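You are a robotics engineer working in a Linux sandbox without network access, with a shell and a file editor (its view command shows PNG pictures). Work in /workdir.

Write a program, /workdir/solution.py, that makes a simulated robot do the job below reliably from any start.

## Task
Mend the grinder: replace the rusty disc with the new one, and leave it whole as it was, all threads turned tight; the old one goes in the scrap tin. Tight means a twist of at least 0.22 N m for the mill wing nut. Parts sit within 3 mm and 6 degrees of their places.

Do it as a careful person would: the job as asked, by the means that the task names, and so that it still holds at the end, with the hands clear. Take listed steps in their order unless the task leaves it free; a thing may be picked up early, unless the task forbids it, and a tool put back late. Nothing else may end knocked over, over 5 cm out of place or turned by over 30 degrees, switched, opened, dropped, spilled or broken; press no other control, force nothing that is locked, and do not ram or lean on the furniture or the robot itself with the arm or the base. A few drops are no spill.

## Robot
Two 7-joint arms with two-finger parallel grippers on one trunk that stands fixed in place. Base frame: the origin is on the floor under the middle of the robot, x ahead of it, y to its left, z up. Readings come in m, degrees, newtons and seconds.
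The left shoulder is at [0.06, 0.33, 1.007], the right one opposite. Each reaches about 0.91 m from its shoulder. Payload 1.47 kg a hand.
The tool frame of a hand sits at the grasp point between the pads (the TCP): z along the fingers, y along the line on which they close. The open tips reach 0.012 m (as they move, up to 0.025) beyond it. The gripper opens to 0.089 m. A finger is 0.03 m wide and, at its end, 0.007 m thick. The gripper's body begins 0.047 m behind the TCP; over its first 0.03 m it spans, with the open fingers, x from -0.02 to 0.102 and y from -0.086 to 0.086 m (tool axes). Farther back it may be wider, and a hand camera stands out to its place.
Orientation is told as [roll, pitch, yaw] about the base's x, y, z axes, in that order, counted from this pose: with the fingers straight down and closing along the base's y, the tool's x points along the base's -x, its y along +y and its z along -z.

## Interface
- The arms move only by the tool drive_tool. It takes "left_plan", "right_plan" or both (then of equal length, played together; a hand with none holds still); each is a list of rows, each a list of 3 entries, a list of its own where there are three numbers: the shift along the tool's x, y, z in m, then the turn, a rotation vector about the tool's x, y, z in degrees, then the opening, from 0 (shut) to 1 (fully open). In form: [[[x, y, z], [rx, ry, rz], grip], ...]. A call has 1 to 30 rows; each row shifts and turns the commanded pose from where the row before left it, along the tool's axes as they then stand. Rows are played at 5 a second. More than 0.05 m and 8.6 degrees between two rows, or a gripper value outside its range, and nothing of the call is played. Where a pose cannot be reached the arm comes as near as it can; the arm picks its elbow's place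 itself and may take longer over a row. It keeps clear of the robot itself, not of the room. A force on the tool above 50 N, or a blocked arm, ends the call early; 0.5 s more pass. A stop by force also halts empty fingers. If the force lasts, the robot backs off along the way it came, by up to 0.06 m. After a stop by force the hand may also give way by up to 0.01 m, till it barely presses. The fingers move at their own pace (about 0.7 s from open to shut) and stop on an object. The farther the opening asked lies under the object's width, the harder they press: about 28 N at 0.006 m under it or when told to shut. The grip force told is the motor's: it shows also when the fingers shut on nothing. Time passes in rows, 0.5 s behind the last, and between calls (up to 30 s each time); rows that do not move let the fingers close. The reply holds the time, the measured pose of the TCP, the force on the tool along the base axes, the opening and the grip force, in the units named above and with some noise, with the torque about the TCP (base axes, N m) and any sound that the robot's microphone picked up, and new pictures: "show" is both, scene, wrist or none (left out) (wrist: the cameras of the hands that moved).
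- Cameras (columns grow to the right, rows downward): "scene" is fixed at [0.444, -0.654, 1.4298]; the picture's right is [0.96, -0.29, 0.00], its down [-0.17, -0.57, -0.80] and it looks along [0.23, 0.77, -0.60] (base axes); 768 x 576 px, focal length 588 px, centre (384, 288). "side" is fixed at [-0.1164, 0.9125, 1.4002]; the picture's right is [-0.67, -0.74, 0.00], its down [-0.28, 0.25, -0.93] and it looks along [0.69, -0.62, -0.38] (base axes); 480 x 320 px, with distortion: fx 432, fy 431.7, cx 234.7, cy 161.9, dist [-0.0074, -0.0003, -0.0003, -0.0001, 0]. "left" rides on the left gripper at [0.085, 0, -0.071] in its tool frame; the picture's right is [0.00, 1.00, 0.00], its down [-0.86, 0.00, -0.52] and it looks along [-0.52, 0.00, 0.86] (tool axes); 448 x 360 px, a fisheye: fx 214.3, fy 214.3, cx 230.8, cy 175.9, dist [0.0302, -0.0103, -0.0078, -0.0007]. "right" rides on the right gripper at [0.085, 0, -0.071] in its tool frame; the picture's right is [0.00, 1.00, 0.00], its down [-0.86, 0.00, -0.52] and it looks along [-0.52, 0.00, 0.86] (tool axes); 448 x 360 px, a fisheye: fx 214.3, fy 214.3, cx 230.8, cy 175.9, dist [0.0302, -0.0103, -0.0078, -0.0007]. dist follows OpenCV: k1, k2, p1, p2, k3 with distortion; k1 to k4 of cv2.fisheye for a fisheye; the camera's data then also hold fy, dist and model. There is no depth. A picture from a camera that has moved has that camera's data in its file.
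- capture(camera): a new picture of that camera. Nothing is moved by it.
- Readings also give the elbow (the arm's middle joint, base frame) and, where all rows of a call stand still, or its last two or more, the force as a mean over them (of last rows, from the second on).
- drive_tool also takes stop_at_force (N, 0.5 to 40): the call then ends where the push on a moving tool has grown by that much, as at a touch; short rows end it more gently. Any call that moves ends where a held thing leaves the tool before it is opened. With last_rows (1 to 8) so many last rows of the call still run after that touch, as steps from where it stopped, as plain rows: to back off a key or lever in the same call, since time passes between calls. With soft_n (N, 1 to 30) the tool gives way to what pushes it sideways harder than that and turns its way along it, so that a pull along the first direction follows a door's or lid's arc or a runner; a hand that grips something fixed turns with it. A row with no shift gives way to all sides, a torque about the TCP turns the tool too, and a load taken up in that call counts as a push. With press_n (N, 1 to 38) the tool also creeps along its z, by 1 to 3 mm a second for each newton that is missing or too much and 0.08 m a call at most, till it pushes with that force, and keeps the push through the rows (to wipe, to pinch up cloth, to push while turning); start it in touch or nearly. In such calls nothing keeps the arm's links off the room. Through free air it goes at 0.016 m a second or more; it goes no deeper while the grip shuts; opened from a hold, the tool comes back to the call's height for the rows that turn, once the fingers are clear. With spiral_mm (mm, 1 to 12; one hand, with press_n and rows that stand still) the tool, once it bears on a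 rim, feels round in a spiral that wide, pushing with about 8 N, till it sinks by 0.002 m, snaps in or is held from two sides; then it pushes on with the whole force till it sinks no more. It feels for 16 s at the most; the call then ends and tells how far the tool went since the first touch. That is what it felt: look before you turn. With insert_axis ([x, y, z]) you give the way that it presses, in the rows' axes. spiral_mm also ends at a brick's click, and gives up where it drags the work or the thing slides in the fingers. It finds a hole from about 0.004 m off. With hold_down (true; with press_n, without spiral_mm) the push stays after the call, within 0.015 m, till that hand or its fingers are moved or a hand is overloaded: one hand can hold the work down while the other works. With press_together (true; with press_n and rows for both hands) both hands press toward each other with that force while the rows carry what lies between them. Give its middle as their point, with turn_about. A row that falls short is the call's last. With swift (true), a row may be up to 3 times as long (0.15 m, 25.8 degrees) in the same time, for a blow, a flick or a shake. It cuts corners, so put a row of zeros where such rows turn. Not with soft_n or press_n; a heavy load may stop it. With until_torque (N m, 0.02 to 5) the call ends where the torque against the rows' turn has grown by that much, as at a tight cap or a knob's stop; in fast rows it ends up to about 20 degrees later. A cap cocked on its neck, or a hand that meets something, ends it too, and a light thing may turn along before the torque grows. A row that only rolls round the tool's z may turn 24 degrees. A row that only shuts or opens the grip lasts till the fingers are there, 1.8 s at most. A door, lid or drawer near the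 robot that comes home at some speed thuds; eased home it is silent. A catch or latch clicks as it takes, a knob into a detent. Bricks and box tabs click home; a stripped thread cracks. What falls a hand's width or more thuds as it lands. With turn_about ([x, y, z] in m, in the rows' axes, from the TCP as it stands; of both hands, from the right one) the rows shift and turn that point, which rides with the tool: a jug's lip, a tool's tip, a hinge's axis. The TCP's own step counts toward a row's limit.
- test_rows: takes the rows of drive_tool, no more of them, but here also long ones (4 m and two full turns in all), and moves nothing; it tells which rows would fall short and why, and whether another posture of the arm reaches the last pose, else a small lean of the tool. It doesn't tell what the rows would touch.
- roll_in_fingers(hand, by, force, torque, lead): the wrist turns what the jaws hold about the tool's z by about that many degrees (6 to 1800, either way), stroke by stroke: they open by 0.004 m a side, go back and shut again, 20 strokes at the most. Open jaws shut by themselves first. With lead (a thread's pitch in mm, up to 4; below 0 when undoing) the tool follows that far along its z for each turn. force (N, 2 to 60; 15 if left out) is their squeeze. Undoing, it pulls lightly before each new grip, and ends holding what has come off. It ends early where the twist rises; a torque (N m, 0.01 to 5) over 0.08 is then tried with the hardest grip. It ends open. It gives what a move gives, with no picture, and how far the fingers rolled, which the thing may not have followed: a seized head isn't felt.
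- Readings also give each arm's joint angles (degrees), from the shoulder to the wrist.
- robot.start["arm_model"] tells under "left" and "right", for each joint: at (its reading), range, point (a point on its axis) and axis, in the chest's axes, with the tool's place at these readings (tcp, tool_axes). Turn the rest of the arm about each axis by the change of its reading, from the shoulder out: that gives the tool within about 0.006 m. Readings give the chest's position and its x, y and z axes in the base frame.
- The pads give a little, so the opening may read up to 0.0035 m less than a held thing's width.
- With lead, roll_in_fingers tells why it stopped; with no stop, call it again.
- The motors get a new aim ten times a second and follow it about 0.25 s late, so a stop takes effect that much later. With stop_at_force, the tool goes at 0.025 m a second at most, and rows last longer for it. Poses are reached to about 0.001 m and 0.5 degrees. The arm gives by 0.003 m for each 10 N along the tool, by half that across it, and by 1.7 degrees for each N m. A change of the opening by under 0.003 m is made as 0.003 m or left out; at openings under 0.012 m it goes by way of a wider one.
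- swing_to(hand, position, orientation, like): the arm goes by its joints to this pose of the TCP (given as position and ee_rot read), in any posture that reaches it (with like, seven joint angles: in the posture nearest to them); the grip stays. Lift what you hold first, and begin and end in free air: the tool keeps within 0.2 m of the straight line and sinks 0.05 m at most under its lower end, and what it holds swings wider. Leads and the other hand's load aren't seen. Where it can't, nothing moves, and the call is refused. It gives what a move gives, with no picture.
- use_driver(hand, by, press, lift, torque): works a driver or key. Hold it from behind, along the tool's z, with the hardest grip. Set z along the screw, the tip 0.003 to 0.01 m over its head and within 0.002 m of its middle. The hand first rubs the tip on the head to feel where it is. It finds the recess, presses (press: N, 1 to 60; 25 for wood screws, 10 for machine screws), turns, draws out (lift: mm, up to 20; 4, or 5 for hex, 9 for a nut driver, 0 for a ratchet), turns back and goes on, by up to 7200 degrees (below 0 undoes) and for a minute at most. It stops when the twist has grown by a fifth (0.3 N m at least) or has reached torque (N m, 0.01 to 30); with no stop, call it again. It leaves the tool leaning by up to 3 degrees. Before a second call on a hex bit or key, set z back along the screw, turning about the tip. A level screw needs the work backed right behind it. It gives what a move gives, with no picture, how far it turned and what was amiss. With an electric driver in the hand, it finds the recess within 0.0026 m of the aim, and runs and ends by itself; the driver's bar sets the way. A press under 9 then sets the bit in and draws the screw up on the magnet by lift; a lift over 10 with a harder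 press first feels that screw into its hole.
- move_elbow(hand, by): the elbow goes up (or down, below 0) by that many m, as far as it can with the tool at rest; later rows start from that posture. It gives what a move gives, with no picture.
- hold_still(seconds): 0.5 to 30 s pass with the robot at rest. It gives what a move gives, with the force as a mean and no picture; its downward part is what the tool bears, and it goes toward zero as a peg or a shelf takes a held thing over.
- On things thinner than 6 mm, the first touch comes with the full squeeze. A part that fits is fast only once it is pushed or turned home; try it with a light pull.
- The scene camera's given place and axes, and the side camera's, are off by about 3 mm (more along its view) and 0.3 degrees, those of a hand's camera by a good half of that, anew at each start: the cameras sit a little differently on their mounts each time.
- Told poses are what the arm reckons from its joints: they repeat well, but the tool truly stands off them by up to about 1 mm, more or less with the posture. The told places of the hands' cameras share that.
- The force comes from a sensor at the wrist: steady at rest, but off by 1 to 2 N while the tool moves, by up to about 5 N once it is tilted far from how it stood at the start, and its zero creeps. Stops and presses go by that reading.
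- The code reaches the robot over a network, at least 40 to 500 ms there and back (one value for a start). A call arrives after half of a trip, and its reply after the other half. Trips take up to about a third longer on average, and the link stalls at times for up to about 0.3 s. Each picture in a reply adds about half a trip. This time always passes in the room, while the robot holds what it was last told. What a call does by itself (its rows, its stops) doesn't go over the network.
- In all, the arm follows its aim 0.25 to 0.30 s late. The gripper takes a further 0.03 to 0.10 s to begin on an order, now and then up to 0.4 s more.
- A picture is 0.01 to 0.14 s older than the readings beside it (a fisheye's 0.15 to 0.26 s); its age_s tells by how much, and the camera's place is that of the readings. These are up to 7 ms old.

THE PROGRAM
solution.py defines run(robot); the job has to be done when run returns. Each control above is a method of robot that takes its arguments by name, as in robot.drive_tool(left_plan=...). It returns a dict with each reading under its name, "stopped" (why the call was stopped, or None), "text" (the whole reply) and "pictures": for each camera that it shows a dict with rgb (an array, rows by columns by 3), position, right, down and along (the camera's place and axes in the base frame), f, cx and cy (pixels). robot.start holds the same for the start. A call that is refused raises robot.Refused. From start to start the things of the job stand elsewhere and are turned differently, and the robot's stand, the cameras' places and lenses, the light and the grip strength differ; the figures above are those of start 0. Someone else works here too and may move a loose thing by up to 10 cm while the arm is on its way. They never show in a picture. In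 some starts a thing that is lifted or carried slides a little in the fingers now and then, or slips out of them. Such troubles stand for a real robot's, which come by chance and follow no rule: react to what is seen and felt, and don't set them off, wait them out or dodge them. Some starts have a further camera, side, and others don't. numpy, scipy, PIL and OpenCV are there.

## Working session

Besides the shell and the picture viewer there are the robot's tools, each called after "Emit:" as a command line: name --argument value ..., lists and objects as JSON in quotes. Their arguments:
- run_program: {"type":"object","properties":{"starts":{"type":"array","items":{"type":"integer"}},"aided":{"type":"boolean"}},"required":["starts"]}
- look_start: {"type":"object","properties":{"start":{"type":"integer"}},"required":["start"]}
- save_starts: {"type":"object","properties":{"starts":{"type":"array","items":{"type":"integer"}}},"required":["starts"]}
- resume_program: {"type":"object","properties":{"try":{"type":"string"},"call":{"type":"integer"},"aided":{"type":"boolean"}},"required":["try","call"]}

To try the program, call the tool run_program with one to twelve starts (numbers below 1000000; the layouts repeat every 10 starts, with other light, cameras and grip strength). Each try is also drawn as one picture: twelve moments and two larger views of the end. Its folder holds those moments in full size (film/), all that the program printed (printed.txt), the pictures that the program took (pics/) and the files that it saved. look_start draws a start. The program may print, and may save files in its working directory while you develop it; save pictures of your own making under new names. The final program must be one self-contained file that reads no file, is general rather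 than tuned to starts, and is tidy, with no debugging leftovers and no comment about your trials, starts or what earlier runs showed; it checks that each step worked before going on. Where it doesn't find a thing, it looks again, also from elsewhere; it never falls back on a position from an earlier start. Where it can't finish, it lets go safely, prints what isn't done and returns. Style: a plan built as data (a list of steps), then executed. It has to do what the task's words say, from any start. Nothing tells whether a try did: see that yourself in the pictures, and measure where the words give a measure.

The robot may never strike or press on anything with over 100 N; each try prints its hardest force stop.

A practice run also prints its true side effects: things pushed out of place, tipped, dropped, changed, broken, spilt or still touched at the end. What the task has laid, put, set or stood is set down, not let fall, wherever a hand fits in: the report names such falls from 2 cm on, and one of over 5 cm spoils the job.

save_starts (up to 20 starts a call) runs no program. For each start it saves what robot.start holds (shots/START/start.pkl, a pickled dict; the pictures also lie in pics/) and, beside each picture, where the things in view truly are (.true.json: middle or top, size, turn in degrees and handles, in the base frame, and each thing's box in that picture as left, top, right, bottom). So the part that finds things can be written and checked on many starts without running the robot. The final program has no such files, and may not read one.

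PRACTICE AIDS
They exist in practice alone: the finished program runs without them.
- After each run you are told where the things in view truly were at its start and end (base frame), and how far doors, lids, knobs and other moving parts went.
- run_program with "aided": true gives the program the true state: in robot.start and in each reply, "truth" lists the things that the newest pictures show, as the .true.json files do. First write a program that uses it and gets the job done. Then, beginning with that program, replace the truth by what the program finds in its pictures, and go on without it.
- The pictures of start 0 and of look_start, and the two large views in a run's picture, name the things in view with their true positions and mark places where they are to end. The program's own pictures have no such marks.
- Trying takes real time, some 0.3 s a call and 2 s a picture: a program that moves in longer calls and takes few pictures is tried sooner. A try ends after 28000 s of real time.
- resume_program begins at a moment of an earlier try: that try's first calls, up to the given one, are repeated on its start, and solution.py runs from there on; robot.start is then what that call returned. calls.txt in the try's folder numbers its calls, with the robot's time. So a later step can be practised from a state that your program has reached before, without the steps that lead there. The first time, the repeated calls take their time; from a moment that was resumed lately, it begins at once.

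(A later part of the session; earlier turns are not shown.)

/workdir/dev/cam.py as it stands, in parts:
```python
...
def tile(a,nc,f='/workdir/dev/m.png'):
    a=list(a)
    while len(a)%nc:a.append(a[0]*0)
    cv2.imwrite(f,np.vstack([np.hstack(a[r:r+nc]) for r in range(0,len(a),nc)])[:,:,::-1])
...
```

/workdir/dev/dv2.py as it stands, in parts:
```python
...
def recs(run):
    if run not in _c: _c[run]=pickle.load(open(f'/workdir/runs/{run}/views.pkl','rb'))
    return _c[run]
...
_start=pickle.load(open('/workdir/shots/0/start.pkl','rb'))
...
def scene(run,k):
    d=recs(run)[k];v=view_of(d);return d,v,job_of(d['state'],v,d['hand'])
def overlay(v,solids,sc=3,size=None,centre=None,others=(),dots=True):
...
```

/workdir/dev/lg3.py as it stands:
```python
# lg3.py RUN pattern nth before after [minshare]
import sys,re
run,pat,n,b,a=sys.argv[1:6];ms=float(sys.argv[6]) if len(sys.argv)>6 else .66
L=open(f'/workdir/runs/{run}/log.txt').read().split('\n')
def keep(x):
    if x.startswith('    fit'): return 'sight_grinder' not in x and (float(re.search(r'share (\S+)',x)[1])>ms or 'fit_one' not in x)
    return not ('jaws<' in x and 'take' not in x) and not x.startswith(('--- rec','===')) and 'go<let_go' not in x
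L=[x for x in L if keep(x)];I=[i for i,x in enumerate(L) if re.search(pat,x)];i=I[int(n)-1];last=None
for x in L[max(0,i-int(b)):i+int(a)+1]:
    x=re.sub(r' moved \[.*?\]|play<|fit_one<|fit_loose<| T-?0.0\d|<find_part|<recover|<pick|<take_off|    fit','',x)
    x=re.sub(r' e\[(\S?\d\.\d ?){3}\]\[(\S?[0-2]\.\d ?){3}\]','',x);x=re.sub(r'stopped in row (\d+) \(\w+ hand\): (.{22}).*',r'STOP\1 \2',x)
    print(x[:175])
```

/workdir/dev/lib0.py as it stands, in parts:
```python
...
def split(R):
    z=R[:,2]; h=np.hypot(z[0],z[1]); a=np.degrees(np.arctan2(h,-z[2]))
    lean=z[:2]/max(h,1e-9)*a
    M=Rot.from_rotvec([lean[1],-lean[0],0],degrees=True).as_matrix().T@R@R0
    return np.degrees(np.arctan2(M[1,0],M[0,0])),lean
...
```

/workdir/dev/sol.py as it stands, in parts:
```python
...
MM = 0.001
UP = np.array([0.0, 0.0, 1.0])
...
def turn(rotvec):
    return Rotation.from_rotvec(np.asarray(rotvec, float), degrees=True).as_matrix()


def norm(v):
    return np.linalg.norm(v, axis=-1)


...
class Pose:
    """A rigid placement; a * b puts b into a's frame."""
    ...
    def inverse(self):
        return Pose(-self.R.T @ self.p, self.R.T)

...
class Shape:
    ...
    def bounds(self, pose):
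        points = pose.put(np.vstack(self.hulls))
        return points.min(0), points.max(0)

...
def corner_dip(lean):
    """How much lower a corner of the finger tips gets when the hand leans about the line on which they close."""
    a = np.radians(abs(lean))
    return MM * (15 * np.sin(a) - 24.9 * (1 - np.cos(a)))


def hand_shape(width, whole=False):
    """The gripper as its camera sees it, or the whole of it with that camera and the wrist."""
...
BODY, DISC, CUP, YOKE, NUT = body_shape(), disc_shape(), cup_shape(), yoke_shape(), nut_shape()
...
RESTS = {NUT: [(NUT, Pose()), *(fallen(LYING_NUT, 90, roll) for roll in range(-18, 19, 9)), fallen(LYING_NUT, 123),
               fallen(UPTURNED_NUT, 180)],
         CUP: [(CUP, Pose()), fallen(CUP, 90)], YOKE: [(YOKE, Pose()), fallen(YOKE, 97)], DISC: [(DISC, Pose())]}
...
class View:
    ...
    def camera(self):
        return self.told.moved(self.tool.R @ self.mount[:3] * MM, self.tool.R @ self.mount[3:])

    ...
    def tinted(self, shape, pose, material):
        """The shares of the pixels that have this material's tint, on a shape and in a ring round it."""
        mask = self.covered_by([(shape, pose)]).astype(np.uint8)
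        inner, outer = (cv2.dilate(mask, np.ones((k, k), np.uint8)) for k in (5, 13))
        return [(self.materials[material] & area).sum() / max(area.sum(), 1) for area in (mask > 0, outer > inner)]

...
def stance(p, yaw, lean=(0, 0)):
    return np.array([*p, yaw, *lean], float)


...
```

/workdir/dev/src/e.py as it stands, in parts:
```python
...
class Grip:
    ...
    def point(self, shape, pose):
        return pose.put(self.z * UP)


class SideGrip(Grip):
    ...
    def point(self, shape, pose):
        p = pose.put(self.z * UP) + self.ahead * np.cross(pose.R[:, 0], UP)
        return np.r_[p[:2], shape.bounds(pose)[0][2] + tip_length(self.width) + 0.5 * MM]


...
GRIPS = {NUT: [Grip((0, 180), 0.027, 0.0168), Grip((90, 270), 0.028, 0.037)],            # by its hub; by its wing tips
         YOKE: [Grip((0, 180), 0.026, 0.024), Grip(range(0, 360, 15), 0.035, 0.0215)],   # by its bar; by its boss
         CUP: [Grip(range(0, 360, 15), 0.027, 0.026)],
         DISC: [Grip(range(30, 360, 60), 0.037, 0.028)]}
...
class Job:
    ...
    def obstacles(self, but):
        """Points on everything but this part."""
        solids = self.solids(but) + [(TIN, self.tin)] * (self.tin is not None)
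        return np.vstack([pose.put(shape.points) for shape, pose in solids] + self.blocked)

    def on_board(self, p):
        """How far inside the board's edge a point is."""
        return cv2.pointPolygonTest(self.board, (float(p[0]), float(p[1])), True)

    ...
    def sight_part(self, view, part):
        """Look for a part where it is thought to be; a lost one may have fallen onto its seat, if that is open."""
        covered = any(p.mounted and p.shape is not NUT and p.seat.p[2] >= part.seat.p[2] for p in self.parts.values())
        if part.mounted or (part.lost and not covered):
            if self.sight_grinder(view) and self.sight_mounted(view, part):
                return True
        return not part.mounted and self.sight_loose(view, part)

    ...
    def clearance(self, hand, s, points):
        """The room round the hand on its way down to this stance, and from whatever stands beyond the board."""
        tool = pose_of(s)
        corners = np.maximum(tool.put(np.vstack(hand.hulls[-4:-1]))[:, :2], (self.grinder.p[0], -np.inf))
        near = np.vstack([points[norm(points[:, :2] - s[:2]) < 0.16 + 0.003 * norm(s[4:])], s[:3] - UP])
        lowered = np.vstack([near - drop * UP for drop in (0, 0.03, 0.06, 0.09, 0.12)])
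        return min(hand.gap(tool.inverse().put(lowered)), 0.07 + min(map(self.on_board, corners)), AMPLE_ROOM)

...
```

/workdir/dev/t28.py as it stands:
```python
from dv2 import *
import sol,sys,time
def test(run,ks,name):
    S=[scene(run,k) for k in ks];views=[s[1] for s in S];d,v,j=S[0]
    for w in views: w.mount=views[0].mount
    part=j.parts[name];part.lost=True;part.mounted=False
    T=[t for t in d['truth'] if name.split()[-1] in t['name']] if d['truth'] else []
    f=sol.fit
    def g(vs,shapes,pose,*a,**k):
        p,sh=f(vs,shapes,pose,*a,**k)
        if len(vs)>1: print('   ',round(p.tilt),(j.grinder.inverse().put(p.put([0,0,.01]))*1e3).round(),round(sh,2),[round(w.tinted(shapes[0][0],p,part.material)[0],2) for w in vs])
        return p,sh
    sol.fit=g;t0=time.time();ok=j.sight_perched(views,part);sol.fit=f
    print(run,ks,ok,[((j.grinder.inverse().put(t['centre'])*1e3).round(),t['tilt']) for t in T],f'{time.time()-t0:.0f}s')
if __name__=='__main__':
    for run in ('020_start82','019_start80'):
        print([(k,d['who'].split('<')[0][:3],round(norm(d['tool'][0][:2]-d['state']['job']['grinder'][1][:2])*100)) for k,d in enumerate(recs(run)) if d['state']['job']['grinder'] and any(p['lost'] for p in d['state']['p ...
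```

View /workdir/dev/m.png

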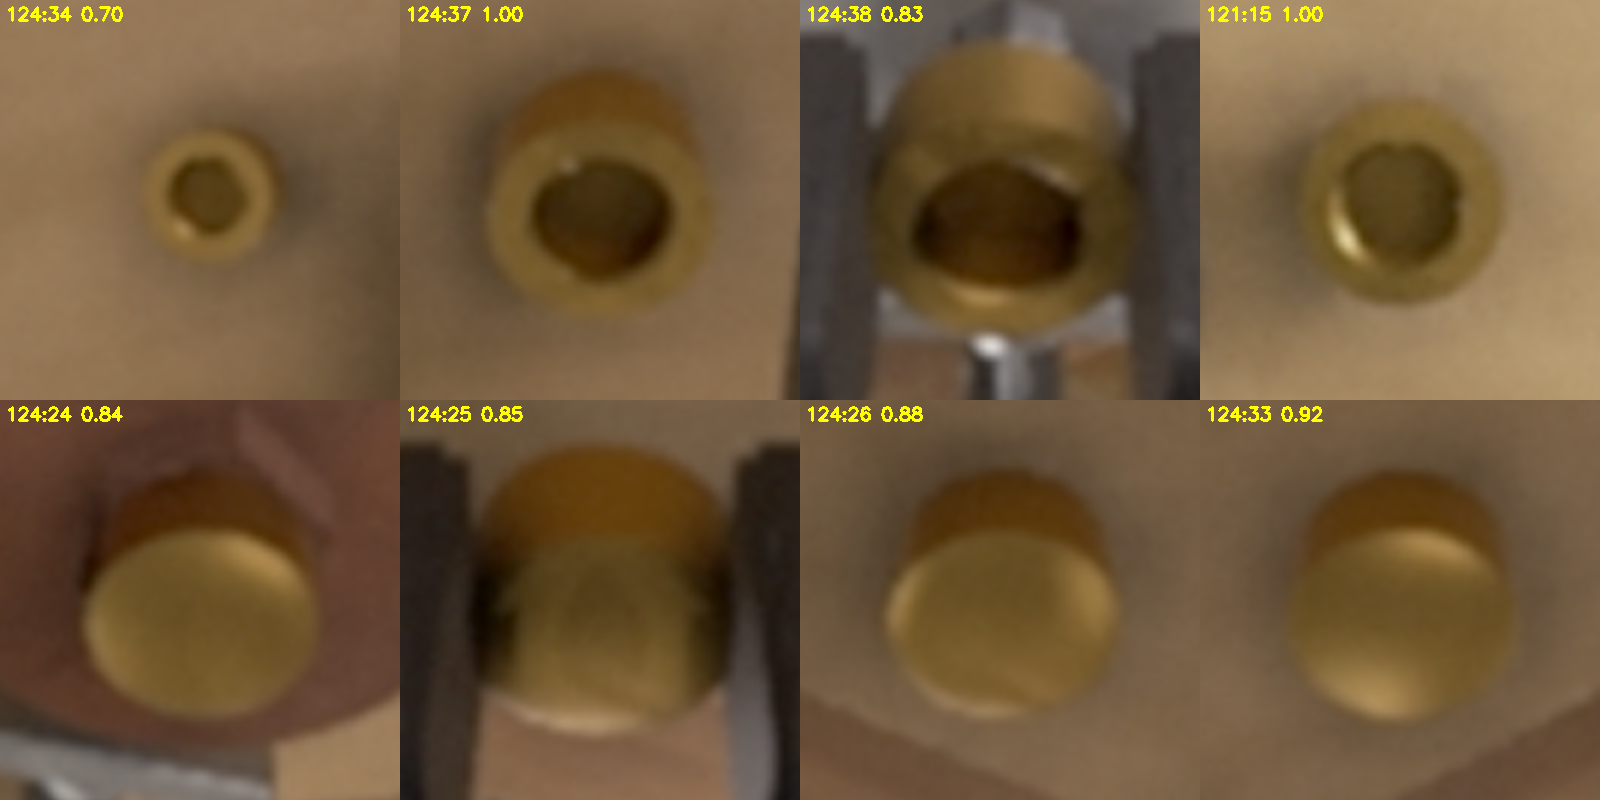

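```bash
cd /workdir/dev; for s in 122 126 127; do echo "#### $s"; grep -n "DROP\|!!!" ../runs/022_start$s/log.txt | cut -c1-150 | head -8; done; python lg3.py 022_start122 "DROP" 1 0 22 0.62; echo; python lg3.py 022_start126 "fingers met" 1 12 0 0.6
```

```text
#### 122
104:DROP first wing nut False at [26 -3 126] [('[25 -3 136]', -59.0, 0), ('[65 -1 136]', -134.0, 0)]
105:!!! Setback the first wing nut slipped out of the fingers
883:!!! Setback the left arm fell short of its aim
888:!!! Setback the left arm fell short of its aim
893:!!! Setback the left arm fell short of its aim
898:!!! Setback the left arm fell short of its aim
#### 126
108:DROP first wing nut False at [-25 -5 126] [('[-25 -4 137]', -21.0, 0), ('[65 0 137]', -111.0, 0)]
109:!!! Setback the first wing nut slipped out of the fingers
661:DROP second wing nut False at [24 -1 126] [('[-112 -97 11]', 4.0, 0), ('[23 -0 137]', -76.0, 0)]
662:!!! Setback the second wing nut slipped out of the fingers
1080:!!! Setback the fingers met something beside the second wing nut
1096:!!! Setback the fingers met something beside the second wing nut
1112:!!! Setback the fingers met something beside the second wing nut
1128:!!! Setback the fingers met something beside the second wing nut
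#### 127
116:DROP first wing nut False at [34 -1 126] [('[35 -1 137]', 27.0, 0), ('[66 1 137]', -113.0, 0)]
117:!!! Setback the first wing nut slipped out of the fingers
349:!!! Setback the first wing nut is nowhere to be seen
452:!!! recover Setback the first wing nut is nowhere to be seen
555:!!! recover Setback the first wing nut is nowhere to be seen
658:!!! recover Setback the first wing nut is nowhere to be seen
DROP first wing nut False at [26 -3 126] [('[25 -3 136]', -59.0, 0), ('[65 -1 136]', -134.0, 0)]
!!! Setback the first wing nut slipped out of the fingers
90 170s l go<travel n8 [680.2 339.4 925.1] y181 F[-0.5 0.0 0.1] w18.0 
91 LOOK 7 search
 sight_loose L [585.6 335.6 739.3] y101.3 t90.0 share 0.77 ERR [-59.6 28.8 -127.7] y55.3 t0
 sight_loose L [585.7 335.1 739.3] y101.3 t90.0 share 0.67 ERR [-59.5 28.3 -127.7] y55.3 t0
 sight_loose L [585.4 336.8 739.3] y93.9 t90.0 share 0.76 ERR [-59.6 28.5 -127.7] y47.9 t0
 sight_loose L [585.4 335.0 739.3] y101.8 t90.0 share 0.75 ERR [-59.8 28.2 -127.7] y55.8 t0
 sight_loose L [586.8 348.1 744.3] y53.2 t123.0 share 0.75 ERR [-61.9 33.6 -128.7] y7.2 t0
 sight_loose U [596.7 337.5 752.3] y-62.3 t180.0 share 0.66 ERR [-59.3 28.5 -125.7] y71.7 t0
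 sight_loose N [592.4 337.4 720.7] y-107.3 t0.0 share 0.81 ERR [-63.6 28.4 -135.3] y26.7 t0
 sight_loose L [582.9 352.2 729.3] y42.9 t90.0 share 0.72 ERR [-65.6 35.1 -137.7] y-3.1 t0
 sight_loose L [582.4 326.3 729.3] y139.3 t90.0 share 0.71 ERR [-66.4 25.7 -137.7] y-86.7 t0
 sight_loose L [581.2 328.4 729.3] y129.7 t90.0 share 0.63 ERR [-66.3 26.4 -137.7] y83.7 t0
 sight_loose L [580.7 326.0 729.3] y127.7 t90.0 share 0.69 ERR [-66.6 23.7 -137.7] y81.7 t0
 sight_loose L [591.3 347.1 734.3] y37.6 t123.0 share 0.94 ERR [-59.1 30.8 -138.7] y-8.4 t0
92 182s l go<travel n9 [680.4 339.3 925.5] y281 F[-0.2 0.2 -0.1] w18.0 
93 LOOK 8 search
 sight_loose N [714.7 227.2 730.7] y130.2 t0.0 share 0.74 ERR [58.7 -81.8 -125.3] y84.2 t0
 sight_loose L [704.5 230.7 739.3] y111.8 t90.0 share 0.72 ERR [58.7 -74.2 -127.7] y65.8 t0
 sight_loose L [714.6 238.8 739.3] y-58.3 t90.0 share 0.64 ERR [49.2 -75.9 -127.7] y75.7 t0
 sight_loose L [715.4 237.4 739.3] y-58.1 t90.0 share 0.65 ERR [50.0 -77.5 -127.7] y75.9 t0
 sight_loose L [717.3 232.6 739.3] y-59.2 t90.0 share 0.66 ERR [51.8 -82.0 -127.7] y74.8 t0

 sight_perched U [711.7 216.3 878.0] y75.6 t180.0 share 0.79 ERR [-0.3 7.3 -0.0] y-28.4 t0
 sight_perched L [717.6 211.0 865.0] y-73.4 t90.0 share 0.33 ERR [-4.9 -1.1 -2.0] y2.6 t0
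 sight_perched N [703.3 187.5 856.4] y68.8 t0.0 share 0.75 ERR [-8.7 -21.5 0.4] y-35.2 t0
 sight_perched L [711.6 193.7 865.0] y-88.5 t90.0 share 0.61 ERR [-11.4 -15.6 -2.0] y-12.5 t0
 sight_perched L [708.1 184.3 865.0] y-148.1 t90.0 share 0.62 ERR [-9.7 -15.4 -2.0] y-72.1 t0
 sight_perched L [692.8 190.5 870.0] y83.1 t123.0 share 0.61 ERR [-10.1 -19.6 -3.0] y-20.9 t0
237 503s l go<travel n12 [711.9 208.4 915.4] y104 F[-0.3 0.1 0.1] w34.9 
238 LOOK 27 reach_for
 sight_loose N [711.6 208.5 856.4] y104.3 t0.0 share 0.94 ERR [-0.4 -0.5 0.4] y0.3 t0
 sight_loose U [713.5 201.2 878.0] y104.3 t180.0 share 0.71 ERR [1.5 -7.8 -0.0] y0.3 t0
239 506s l go<reach_for n2 [712.3 208.4 908.7] y104 F[-0.3 0.1 0.0] w34.9 
240 507s l feel<reach_for n7 [712.6 208.5 906.7] y104 F[-0.3 -0.1 0.8] w34.9 STOP3 the force on the tool 
!!! Setback the fingers met something beside the second wing nut
```

```bash
cd /workdir/dev; grep -n "LOOK\|!!!" ../runs/022_start122/log.txt | sed -n 7,22p | cut -c1-90; python lg3.py 022_start122 "fell short" 1 14 0 0.8; grep -n "LOOK" ../runs/022_start127/log.txt | sed -n 7,22p | cut -c1-70; python - <<'E'
import t28
from dv2 import *
r='022_start127';ks=[k for k,d in enumerate(recs(r)) if d['who'].startswith('look_round<find')][:3]
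t28.test(r,ks,'first wing nut')
E
```

```text
39:24 LOOK 6 reach_for<pick<take_off
105:!!! Setback the first wing nut slipped out of the fingers
110:91 LOOK 7 search<find_part<recover
154:93 LOOK 8 search<find_part<recover
174:95 LOOK 9 search<find_part<recover
202:97 LOOK 10 search<find_part<recover
214:99 LOOK 11 search<find_part<recover
226:101 LOOK 12 search<find_part<recover
247:103 LOOK 13 reach_for<pick<take_off
257:105 LOOK 14 search<find_part<reach_for
309:107 LOOK 15 search<find_part<reach_for
321:109 LOOK 16 search<find_part<reach_for
348:111 LOOK 17 search<find_part<reach_for
376:113 LOOK 18 search<find_part<reach_for
388:115 LOOK 19 search<find_part<reach_for
424:117 LOOK 20 reach_for<pick<take_off
146 421s l go<travel n7 [702.1 539.7 925.8] y198 F[-0.4 -0.3 -0.4] w54.0 
147 LOOK 35 search<reach_for
148 433s l go<travel n9 [702.2 539.4 925.6] y298 F[-0.6 -0.3 -0.4] w54.0 
149 LOOK 36 search<reach_for
150 439s l go<travel n13 [701.4 539.2 925.3] y98 F[-0.5 -0.3 -0.3] w54.0 
151 LOOK 37 search<reach_for
152 450s l go<travel n19 [560.1 159.8 1030.3] y170 F[-0.4 0.1 -0.5] w54.0 
153 LOOK 38 search<reach_for
154 459s l go<travel n10 [560.2 380.5 1029.7] y170 F[-0.4 -0.1 -0.5] w54.0 
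155 LOOK 39 search<reach_for
156 466s l go<travel n15 [560.7 -19.2 1030.3] y170 F[-0.4 -0.1 -0.3] w54.0 
157 LOOK 40 search<reach_for
 sight_loose L [701.9 545.3 744.3] y100.0 t123.0 share 0.89 ERR [29.0 207.9 -128.7] y-21.0 t0
158 476s l go<travel n28 [718.9 541.4 928.1] y190 e[-2.2 -7.3 140.6][-0.1 0.4 0.2] F[-0.4 -0.1 -0.5] w54.0  left hand out of reach, approached as far as the arm can: row 19 (r
!!! Setback the left arm fell short of its aim
39:24 LOOK 6 reach_for<pick<take_off
122:103 LOOK 7 search<find_part<recover
166:105 LOOK 8 search<find_part<recover
186:107 LOOK 9 search<find_part<recover
198:109 LOOK 10 search<find_part<recover
226:111 LOOK 11 search<find_part<recover
247:113 LOOK 12 reach_for<pick<take_off
266:116 LOOK 13 search<find_part<reach_for
293:118 LOOK 14 search<find_part<reach_for
304:120 LOOK 15 search<find_part<reach_for
315:122 LOOK 16 search<find_part<reach_for
327:124 LOOK 17 search<find_part<reach_for
338:126 LOOK 18 search<find_part<reach_for
353:129 LOOK 19 search<find_part<recover
380:131 LOOK 20 search<find_part<recover
407:133 LOOK 21 search<find_part<recoverTraceback (most recent call last):
  File "<stdin>", line 4, in <module>
  File "/workdir/dev/t28.py", line 4, in test
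    S=[scene(run,k) for k in ks];views=[s[1] for s in S];d,v,j=S[0]
                                                               ~^^^
IndexError: list index out of range
```

```bash
cd /workdir/dev; cat > t30.py <<'E'
from dv2 import *
ims=[]
def one(run,k):
    d,v,j=scene(run,k);p=recs(run)[k+1]['state']['parts']['first wing nut']['pose'];pose=Pose(p[1],p[2])
    sh=min(RESTS[NUT],key=lambda r:abs(r[1].tilt-pose.tilt))[0]
    print(run,k,pose.p,round(pose.tilt),v.tinted(sh,pose,'steel'),'on board',j.on_board(pose.p),'dist',norm(pose.p-v.camera.p))
    ims.append(overlay(v,[(sh,pose)],1,None)[:360,24:424]);ims.append(overlay(v,[(sh,pose)],8,(400,360)))
one('022_start122',12);one('022_start122',40);one('022_start127',11);one('022_start122',19)
tile(ims,4)
E
python t30.py
```

```text
022_start122 12 [0.7  0.54 0.74] 123 [np.float64(0.559322033898305), np.float64(0.10416666666666667)] on board 0.11961437406073605 dist 0.701710341514611Traceback (most recent call last):
  File "/workdir/dev/t30.py", line 8, in <module>
    one('022_start122',12);one('022_start122',40);one('022_start127',11);one('022_start122',19)
                           ~~~^^^^^^^^^^^^^^^^^^^
  File "/workdir/dev/t30.py", line 4, in one
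    d,v,j=scene(run,k);p=recs(run)[k+1]['state']['parts']['first wing nut']['pose'];pose=Pose(p[1],p[2])
                         ~~~~~~~~~^^^^^
IndexError: list index out of range
```

```bash
cd /workdir/dev; sed -i "s/one('022_start122',40);//; s/one('022_start122',19)/one('022_start122',19);one('022_start122',26)/" t30.py; python t30.py
```

```text
022_start122 12 [0.7  0.54 0.74] 123 [np.float64(0.559322033898305), np.float64(0.10416666666666667)] on board 0.11961437406073605 dist 0.701710341514611
022_start127 11 [ 0.71 -0.06  0.74] 123 [np.float64(0.3132530120481928), np.float64(0.044642857142857144)] on board 0.11398772216555818 dist 0.584547904781608
022_start122 19 [0.7  0.54 0.74] 123 [np.float64(0.6101694915254238), np.float64(0.12857142857142856)] on board 0.11973212034864661 dist 0.7016256693287352
022_start122 26 [0.7  0.54 0.74] 123 [np.float64(0.6481481481481481), np.float64(0.12142857142857143)] on board 0.12004714111344135 dist 0.701076540262363
```

View /workdir/dev/m.png

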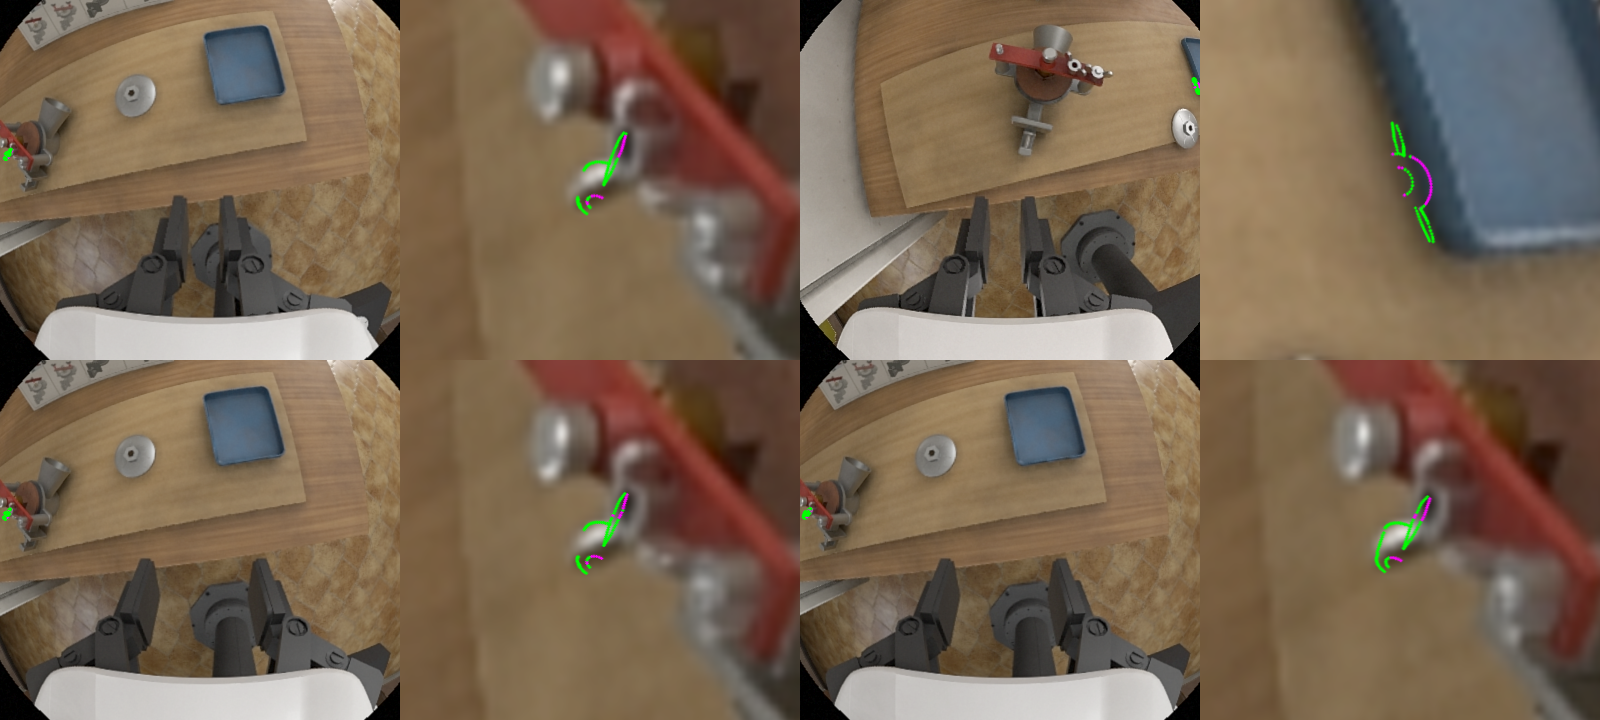

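```bash
cd /workdir/dev; cat > t32.py <<'E'
from dv2 import *
d,v,j=scene('022_start126',27);part=j.parts['second wing nut'];print(j.sight_part(v,part))
rel=j.grinder.inverse()*part.pose;print(rel.p*1e3,rel.yaw,j.grinder.yaw)
pts=j.obstacles(part);pts=pts[pts[:,2]>part.shape.bounds(part.pose)[0][2]+3*MM]
for g in GRIPS[NUT]:
  for sp in (0.018,0.010):
    hand=hand_shape(g.width+sp,whole=True)
    for y in g.yaws:
        yaw=part.pose.yaw+y;out=turn([0,0,yaw])[:2,0]
        print(g.width,sp,y,[round(j.clearance(hand,stance(g.point(NUT,part.pose)+corner_dip(l)*UP,yaw,l*out),pts)*1e3,1) for l in g.leans])
import t28
t28.test('022_start127',[7,8,9],'first wing nut');t28.test('022_start122',[7,8,9],'first wing nut')
E
python t32.py
```

```text
True
[ 21.52   0.57 126.  ] -143.88895630830658 -111.80381357181761
0.0168 0.018 0 [np.float64(-0.3), np.float64(-0.3), np.float64(-1.1), np.float64(-2.5), np.float64(-2.9), np.float64(-3.0), np.float64(-3.6), np.float64(-3.4), np.float64(-3.6)]
0.0168 0.018 180 [np.float64(-3.6), np.float64(-3.4), np.float64(-3.6), np.float64(-3.0), np.float64(-2.9), np.float64(-2.5), np.float64(-1.1), np.float64(-0.3), np.float64(-0.3)]
0.0168 0.01 0 [np.float64(-3.2), np.float64(-3.5), np.float64(-4.1), np.float64(-4.3), np.float64(-4.3), np.float64(-4.3), np.float64(-4.3), np.float64(-4.3), np.float64(-4.3)]
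0.0168 0.01 180 [np.float64(-4.3), np.float64(-4.3), np.float64(-4.3), np.float64(-4.3), np.float64(-4.3), np.float64(-4.3), np.float64(-4.1), np.float64(-3.5), np.float64(-3.2)]
0.037 0.018 90 [np.float64(1.0), np.float64(1.0), np.float64(1.0), np.float64(-0.4), np.float64(-0.4), np.float64(-0.1), np.float64(1.0), np.float64(0.7), np.float64(1.0)]
0.037 0.018 270 [np.float64(1.0), np.float64(0.7), np.float64(1.0), np.float64(-0.1), np.float64(-0.4), np.float64(-0.4), np.float64(1.0), np.float64(1.0), np.float64(1.0)]
0.037 0.01 90 [np.float64(-3.0), np.float64(-3.0), np.float64(-3.0), np.float64(-3.0), np.float64(-3.0), np.float64(-3.0), np.float64(-3.0), np.float64(-2.4), np.float64(-1.4)]
0.037 0.01 270 [np.float64(-1.4), np.float64(-2.4), np.float64(-3.0), np.float64(-3.0), np.float64(-3.0), np.float64(-3.0), np.float64(-3.0), np.float64(-3.0), np.float64(-3.0)]
    0 [ 34.  -1. 136.] 0.9 [np.float64(0.57), np.float64(0.56), np.float64(0.69)]
    0 [ 34.  -1. 136.] 0.9 [np.float64(0.57), np.float64(0.56), np.float64(0.69)]
    0 [ 34.  -1. 136.] 0.9 [np.float64(0.57), np.float64(0.56), np.float64(0.69)]
    0 [ 34.  -1. 136.] 0.9 [np.float64(0.57), np.float64(0.56), np.float64(0.69)]
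    180 [ 41.  -1. 138.] 0.4 [np.float64(0.48), np.float64(0.5), np.float64(0.7)]
022_start127 [7, 8, 9] True [(array([ 35.,  -1., 137.]), 0), (array([ 66.,   1., 137.]), 0)] 59s
    0 [ 26.  -2. 136.] 0.87 [np.float64(0.53), np.float64(0.75), np.float64(0.57)]
    0 [ 26.  -2. 136.] 0.87 [np.float64(0.53), np.float64(0.75), np.float64(0.57)]
    0 [ 26.  -2. 136.] 0.87 [np.float64(0.53), np.float64(0.75), np.float64(0.57)]
022_start122 [7, 8, 9] True [(array([ 25.,  -3., 136.]), 0), (array([ 65.,  -1., 136.]), 0)] 57s
```

```bash
cd /workdir/dev; grep -n "out of reach\|short" ../runs/022_start122/log.txt | cut -c1-330 | head -5; grep -n "^10[2-4] \|^11[6-8] " ../runs/022_start122/log.txt | cut -c1-200; grep -B3 -n "fell short" ../runs/022_start121/log.txt | cut -c1-260 | head -12; grep -B2 -A3 -n "met something on" ../runs/022_start125/log.txt | cut -c1-300; tail -3 ../runs/022_start122/calls.txt | cut -c1-300
```

```text
882:158 476s l play<go<travel n28 [718.9 541.4 928.1] y190 e[-2.2 -7.3 140.6][-0.1 0.4 0.2] F[-0.4 -0.1 -0.5] T0.01 w54.0  left hand out of reach, approached as far as the arm can: row 19 (row 19: joint 1 at its end (1 is a
883:!!! Setback the left arm fell short of its aim
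885:159 477s l play<go<let_go n2 [714.1 539.5 951.0] y190 e[0.1 -0.3 -9.1][0.0 0.0 0.0] F[-0.4 -0.3 -0.5] T0.01 w54.0  left hand out of reach, approached as far as the arm can: row 1 (row 1: joint 1 at its end (1 is at 
887:160 479s l play<go<travel n12 [716.6 545.0 934.8] y190 e[-4.5 -3.7 147.3][-0.1 0.4 0.2] F[-0.5 -0.2 -0.2] T0.00 w54.0  left hand out of reach, approached as far as the arm can: row 3 (row 3: joint 1 at its end (1 is at 
888:!!! Setback the left arm fell short of its aim
246:102 218s l play<go<travel n28 [719.0 546.7 786.7] y196 e[-0.7 0.1 -0.8][-0.1 0.1 -0.1] F[-0.3 0.1 0.0] T0.01 w54.0 
247:103 LOOK 13 reach_for<pick<take_off
256:104 223s l play<go<travel n7 [700.2 541.7 925.6] y198 e[-0.9 0.5 -0.1][0.2 0.2 -0.0] F[-0.5 0.1 -0.2] T0.01 w54.0 
423:116 289s l play<go<travel n28 [719.4 547.4 788.4] y195 e[-0.6 1.3 0.9][0.2 0.3 0.1] F[-0.5 -0.1 -0.3] T0.01 w54.0 
424:117 LOOK 20 reach_for<pick<take_off
433:118 294s l play<go<travel n7 [700.9 541.2 926.6] y198 e[-0.3 -0.0 0.9][-0.1 -0.1 0.3] F[-0.3 0.0 -0.2] T0.00 w54.0 
282-    fit fit_one<fit_loose<sight_loose C [815.7 65.8 743.2] y-137.7 t90.0 share 0.50 moved [0.5 -0.3 -0.2] ERR [-1.7 -1.3 5.2] y0.0 t180
283-188 372s r play<go<reach_for n2 [808.5 69.1 794.3] y-154 e[-1.6 -2.2 7.8][-2.3 0.8 -1.1] F[0.4 0.1 0.3] T0.01 w44.5  right hand out of reach, approached as far as the arm can: row 1 (row 1: the arm is stretched; short
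284-189 374s r play<feel<reach_for n9 [806.9 68.7 778.6] y-153 e[-3.2 -2.6 17.1][-1.3 0.5 -0.5] F[0.1 0.0 0.0] T0.01 w44.5  right hand out of reach, approached as far as the arm can: row 5 (row 5: the arm is stretched; short
285:!!! Setback the right arm fell short of its aim
--
291-    fit fit_one<fit_loose<sight_loose C [810.4 71.5 730.7] y109.4 t0.0 share 1.00 moved [0.2 0.2 0.3] ERR [-1.6 -1.5 0.7] y0.0 t180
292-    fit fit_one<fit_loose<sight_loose C [813.2 65.7 743.3] y-158.7 t90.0 share 0.46 moved [-0.1 0.2 -0.0] ERR [-1.7 0.1 5.3] y0.0 t180
293-193 378s r play<go<reach_for n2 [807.2 68.9 790.5] y-151 e[-3.2 -2.6 4.0][-5.8 1.9 -3.3] F[0.3 0.0 0.2] T0.02 w44.5  right hand out of reach, approached as far as the arm can: row 1 (row 1: the arm is stretched; short
294:!!! Setback the right arm fell short of its aim
--
301-    fit fit_one<fit_loose<sight_loose C [816.8 67.9 743.1] y-124.1 t90.0 share 0.50 moved [-0.4 -1.1 -0.2] ERR [-1.8 -0.6 5.1] y-0.0 t180
302-197 383s r play<go<reach_for n2 [806.9 69.6 793.4] y-146 e[-3.2 -2.5 6.9][-1.6 0.6 -0.9] F[0.4 -0.2 -0.1] T0.05 w44.5  right hand out of reach, approached as far as the arm can: row 1 (row 1: the arm is stretched; short
412-    fit fit_one<fit_loose<sight_loose U [703.1 331.3 752.3] y173.0 t180.0 share 0.34 moved [-0.3 0.5 0.0] ERR [-2.9 2.3 3.3] y28.0 t90
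413-142 325s l play<go<reach_for n3 [714.4 324.9 799.0] y323 e[9.2 -5.2 18.0][-1.7 3.0 3.1] F[-0.3 1.6 -0.1] T-0.02 w39.6 stopped in row 3 (left hand): the arm was blocked (hand on something outside); the commanded pose is now the measured one
414:!!! Setback the left arm met something on its way
415---- recover
416-143 326s l play<go<let_go n2 [715.1 319.6 831.3] y323 e[0.7 -5.3 0.3][-0.3 -0.1 -0.5] F[0.0 0.1 0.0] T0.00 w39.6 
417-=== take off the first wing nut (t=326, call 143)
164 484.0 s drive_tool
165 485.0 s drive_tool
166 488.5 s drive_tool
```

```bash
cd /workdir/dev; cat > t33.py <<'E'
from dv2 import *
import dv2
from scipy.optimize import least_squares
M=dv2._start['arm_model']['left'];print({k:(v if k!='joints' else None) for k,v in M.items()} if isinstance(M,dict) else M[0])
for J in M['joints']: print(J)
E
python t33.py; grep -o "joint 1 at its end.*" ../runs/022_start122/log.txt | head -2; grep -n "snd = " hooks.py | cut -c1-150
```

```text
{'at': [67.24, -43.22, -34.3, 115.32, -23.25, 101.61, -144.08], 'range': [[-175.0, 175.0], [-116.0, 118.0], [-175.0, 175.0], [-3.0, 181.0], [-175.0, 175.0], [-95.0, 178.0], [-175.0, 175.0]], 'point': [[0.06, 0.33, 0.0], [0.06, 0.33, 0.0], [-0.0176, 0.515, 0.2135], [0.0219, 0.4973, 0.2432], [0.3001, 0.3335, 0.3814], [0.3001, 0.3335, 0.3814], [0.3615, 0.2891, 0.2843]], 'axis': [[0.0, 0.0, -1.0], [0.9222, 0.3868, 0.0], [0.2649, -0.6315, -0.7288], [0.603, 0.6982, -0.3858], [-0.7935, 0.5749, -0.1997], [0.5865, 0.8099, 0.001], [0.0007, -0.0017, 1.0]], 'slides': [False, False, False, False, False, False, False], 'tcp': [0.3614, 0.2893, 0.1345], 'tool_axes': [[-1.0, -0.0001, 0.0007], [-0.0001, 1.0, 0.0017], [-0.0007, 0.0017, -1.0]]}
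joint 1 at its end (1 is a
joint 1 at its end (1 is at 
25:                snd = [l[:100] for l in r['text'].split('\n') if any(w in l for w in ('sound', 'heard', 'spiral', 'short'))]Traceback (most recent call last):
  File "/workdir/dev/t33.py", line 5, in <module>
    for J in M['joints']: print(J)
             ~^^^^^^^^^^
KeyError: 'joints'
```

```bash
cd /workdir/dev; cat > ../solution.py <<'E'
import numpy as np
def run(robot):
    s=robot.start
    def show(n,r): print(n,r['left_position'],r['left_ee_rot'],r['left_joint angles'],r['left_elbow'],r.get('stopped'),[l for l in r['text'].split('\n') if 'reach' in l or 'elbow goes' in l] if 'text' in r else '')
    show('start',s)
    down=[[[0,0,.02],[0,0,0],.6]]*5
    up=[[[0,0,-.02],[0,0,0],.6]]*5
    print(robot.test_rows(left_plan=down)['text'][:500])
    for by in (-.05,-.1,.1,.1):
        try:
            show(f'elbow {by}',robot.move_elbow(hand='left',by=by))
        except robot.Refused as e: print('refused',e)
        print(robot.test_rows(left_plan=down)['text'][:150])
    show('swing',robot.swing_to(hand='left',position=[.56,.38,1.03],orientation=[0,0,180],like=[20,10,0,100,0,90,0]))
E
grep -n "^1[45][0-9] " ../runs/022_start122/calls.txt | tail -4
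```

```text
156:156 465.6 s drive_tool
157:157 465.8 s capture
158:158 475.5 s drive_tool
159:159 477.4 s drive_tool
```

Emit:
resume_program --try "022_start122" --call 158

```text
start 122: the program ran to its end; ended at 486 s after 10 calls; force stops 0; side effects: none; picture: runs/023_start122/film.png
truly, at the start (base frame, m): spare corn grinder middle [0.702, 0.37, 0.801], turned -134.0 degrees; fixed grinding ring middle [0.715, 0.358, 0.804], turned -134.0 degrees; new disc middle [0.747, 0.114, 0.74], turned 61.0 degrees; brass thrust cup middle [0.715, 0.358, 0.838], turned -134.0 degrees; red mill yoke middle [0.715, 0.358, 0.865], turned -134.0 degrees; mill wing nut middle [0.76, 0.406, 0.867], turned -134.0 degrees; mill wing nut middle [0.669, 0.31, 0.867], turned -134.0 degrees; rusty disc middle [0.715, 0.358, 0.819], turned -134.0 degrees; scrap tin top [0.765, -0.104, 0.734], turned -89.0 degrees
truly, at the end (base frame, m): spare corn grinder middle [0.689, 0.368, 0.801], turned -134.0 degrees; fixed grinding ring middle [0.702, 0.356, 0.804], turned -134.0 degrees; new disc middle [0.747, 0.114, 0.74], turned 61.0 degrees; brass thrust cup middle [0.702, 0.356, 0.838], turned -134.0 degrees; red mill yoke middle [0.702, 0.356, 0.865], turned -134.0 degrees; mill wing nut middle [0.682, 0.339, 0.867], turned -59.0 degrees; mill wing nut middle [0.656, 0.309, 0.867], turned -134.0 degrees; rusty disc middle [0.702, 0.356, 0.819], turned -134.0 degrees; scrap tin top [0.765, -0.104, 0.734], turned -89.0 degrees; mill board middle [0.738, 0.24, 0.725], turned -89.0 degrees
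start [0.7187, 0.5413, 0.928] [-0.1, 0.4, -170.1] [-175.1, -70.0, 100.6, 41.3, 69.1, 97.8, -26.1] [0.342, 0.358, 1.0979] None ['left hand out of reach, approached as far as the arm can: row 19 (row 19: joint 1 at its end (1 is at the shoulder); short by 0.007 m and 0.0 degrees)']
every row is in reach
elbow -0.05 [0.7191, 0.5414, 0.9283] [-0.2, 0.4, -170.1] [-175.2, -76.5, 82.8, 40.5, 86.6, 104.5, -27.1] [0.3469, 0.358, 1.082] None ['left hand out of reach, approached as far as the arm can: row 1']
every row is in reach
elbow -0.1 [0.7189, 0.5413, 0.9282] [-0.1, 0.4, -170.1] [-175.3, -76.5, 82.8, 40.4, 86.6, 104.5, -27.1] [0.347, 0.3591, 1.0819] None ['left hand out of reach, approached as far as the arm can: row 1']
every row is in reach
elbow 0.1 [0.7188, 0.5417, 0.9286] [0.0, 0.4, -170.1] [-175.3, -70.3, 99.9, 40.8, 69.9, 98.2, -26.0] [0.342, 0.3589, 1.097] None ['left hand out of reach, approached as far as the arm can: row 1']
every row is in reach
elbow 0.1 [0.7188, 0.5415, 0.9286] [-0.1, 0.4, -170.1] [-175.1, -70.3, 99.7, 41.2, 69.9, 98.1, -26.2] [0.3421, 0.358, 1.0971] None ['left hand out of reach, approached as far as the arm can: row 1']
every row is in reach
swing [0.5601, 0.3796, 1.0301] [-0.1, 0.0, 179.9] [5.6, 4.7, -11.7, 101.0, 0.9, 74.3, -6.4] [0.136, 0.3331, 1.295] None []
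```

```bash
cd /workdir/dev; grep "DROP \(yoke\|rusty\|new\)" ../runs/0{19,20}*/log.txt | sed 's/grinder.*\[(/ (/; s/..\/runs\///; s/\/log.txt:DROP//' | cut -c1-110; grep -H "slipped" ../runs/0{0,1[0-8],21}*/printed.txt | sed 's/..\/runs\///; s/\/printed.txt//; s/: the .*//' | tr '\n' ';'; echo; python lg3.py 022_start120 "rusty disc slipped" 1 1 16 0.5
```

```text
019_start83 yoke False row 4  ([0.664, 0.289, 0.778], -32.0, 24)]
020_start81 yoke True row 3  ([0.731, 0.502, 0.747], 37.0, 0)]
020_start85 yoke True row 3  ([0.707, 0.59, 0.747], -6.0, 0)]
020_start86 rusty disc False row 4  ([0.627, 0.028, 0.74], -30.0, 180)]
020_start87 yoke True row 2  ([0.643, 0.499, 0.747], -163.0, 0)]
020_start91 new disc True row 1  ([0.671, 0.034, 0.74], -176.0, 0)]
020_start91 yoke True row 1  ([0.643, 0.45, 0.747], 10.0, 0)]
011_start30:take off the thrust cup;011_start33:put on the yoke;012_start40:take off the thrust cup;012_start40:put on the thrust cup;012_start49:put on the yoke;013_start42:screw the first wing nut tight;013_start46:take off the first wing nut;013_start50:take off the rusty disc;013_start58:take off the first wing nut;021_start103:take off the second wing nut;
243 469s l go<travel n22 [622.2 69.5 925.3] y150 e[7.4 153.3 133.3][6.5 0.0 0.0] F[-0.1 -0.5 0.4] w0.0 STOP9 the held thing left th
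!!! Setback the rusty disc slipped out of the fingers
246 473s l go<travel n3 [623.1 68.8 925.0] y155 F[-0.4 -0.1 0.4] w17.9 
247 LOOK 25 search
 sight_loose D [628.0 57.3 730.0] y-43.3 t0.0 share 0.89 ERR [0.0 -0.7 0.5] y0.7 t0
 sight_loose D [624.7 117.4 730.0] y8.5 t0.0 share 0.54 ERR [-0.3 -1.6 -5.5] y6.5 t8
248 476s l go<travel n9 [622.8 69.2 925.1] y255 F[-0.4 -0.3 0.8] w17.9 
249 LOOK 26 search
 sight_loose D [627.9 56.7 730.0] y-36.9 t0.0 share 0.95 ERR [-0.1 -1.3 0.5] y7.1 t0
 sight_loose D [625.0 118.2 730.0] y-0.0 t0.0 share 0.78 ERR [0.0 -0.8 -5.5] y-2.0 t8
250 482s l go<travel n20 [625.0 118.6 799.2] y90 F[-0.4 -0.1 0.3] w46.0 
251 LOOK 27 reach_for_old_disc
252 485s l go<travel n11 [624.6 118.1 924.9] y159 F[-0.6 -0.2 0.4] w46.0 
253 LOOK 28 search<reach_for
 sight_loose D [625.0 117.3 730.0] y8.4 t0.0 share 0.53 ERR [-0.0 -1.7 -5.5] y6.4 t8
 sight_loose D [625.0 117.3 730.0] y8.0 t0.0 share 0.53 ERR [-0.0 -1.7 -5.5] y6.0 t8
254 488s l go<travel n9 [624.9 118.8 925.5] y259 F[-0.2 -0.2 0.5] w46.0 
255 LOOK 29 search<reach_for
```

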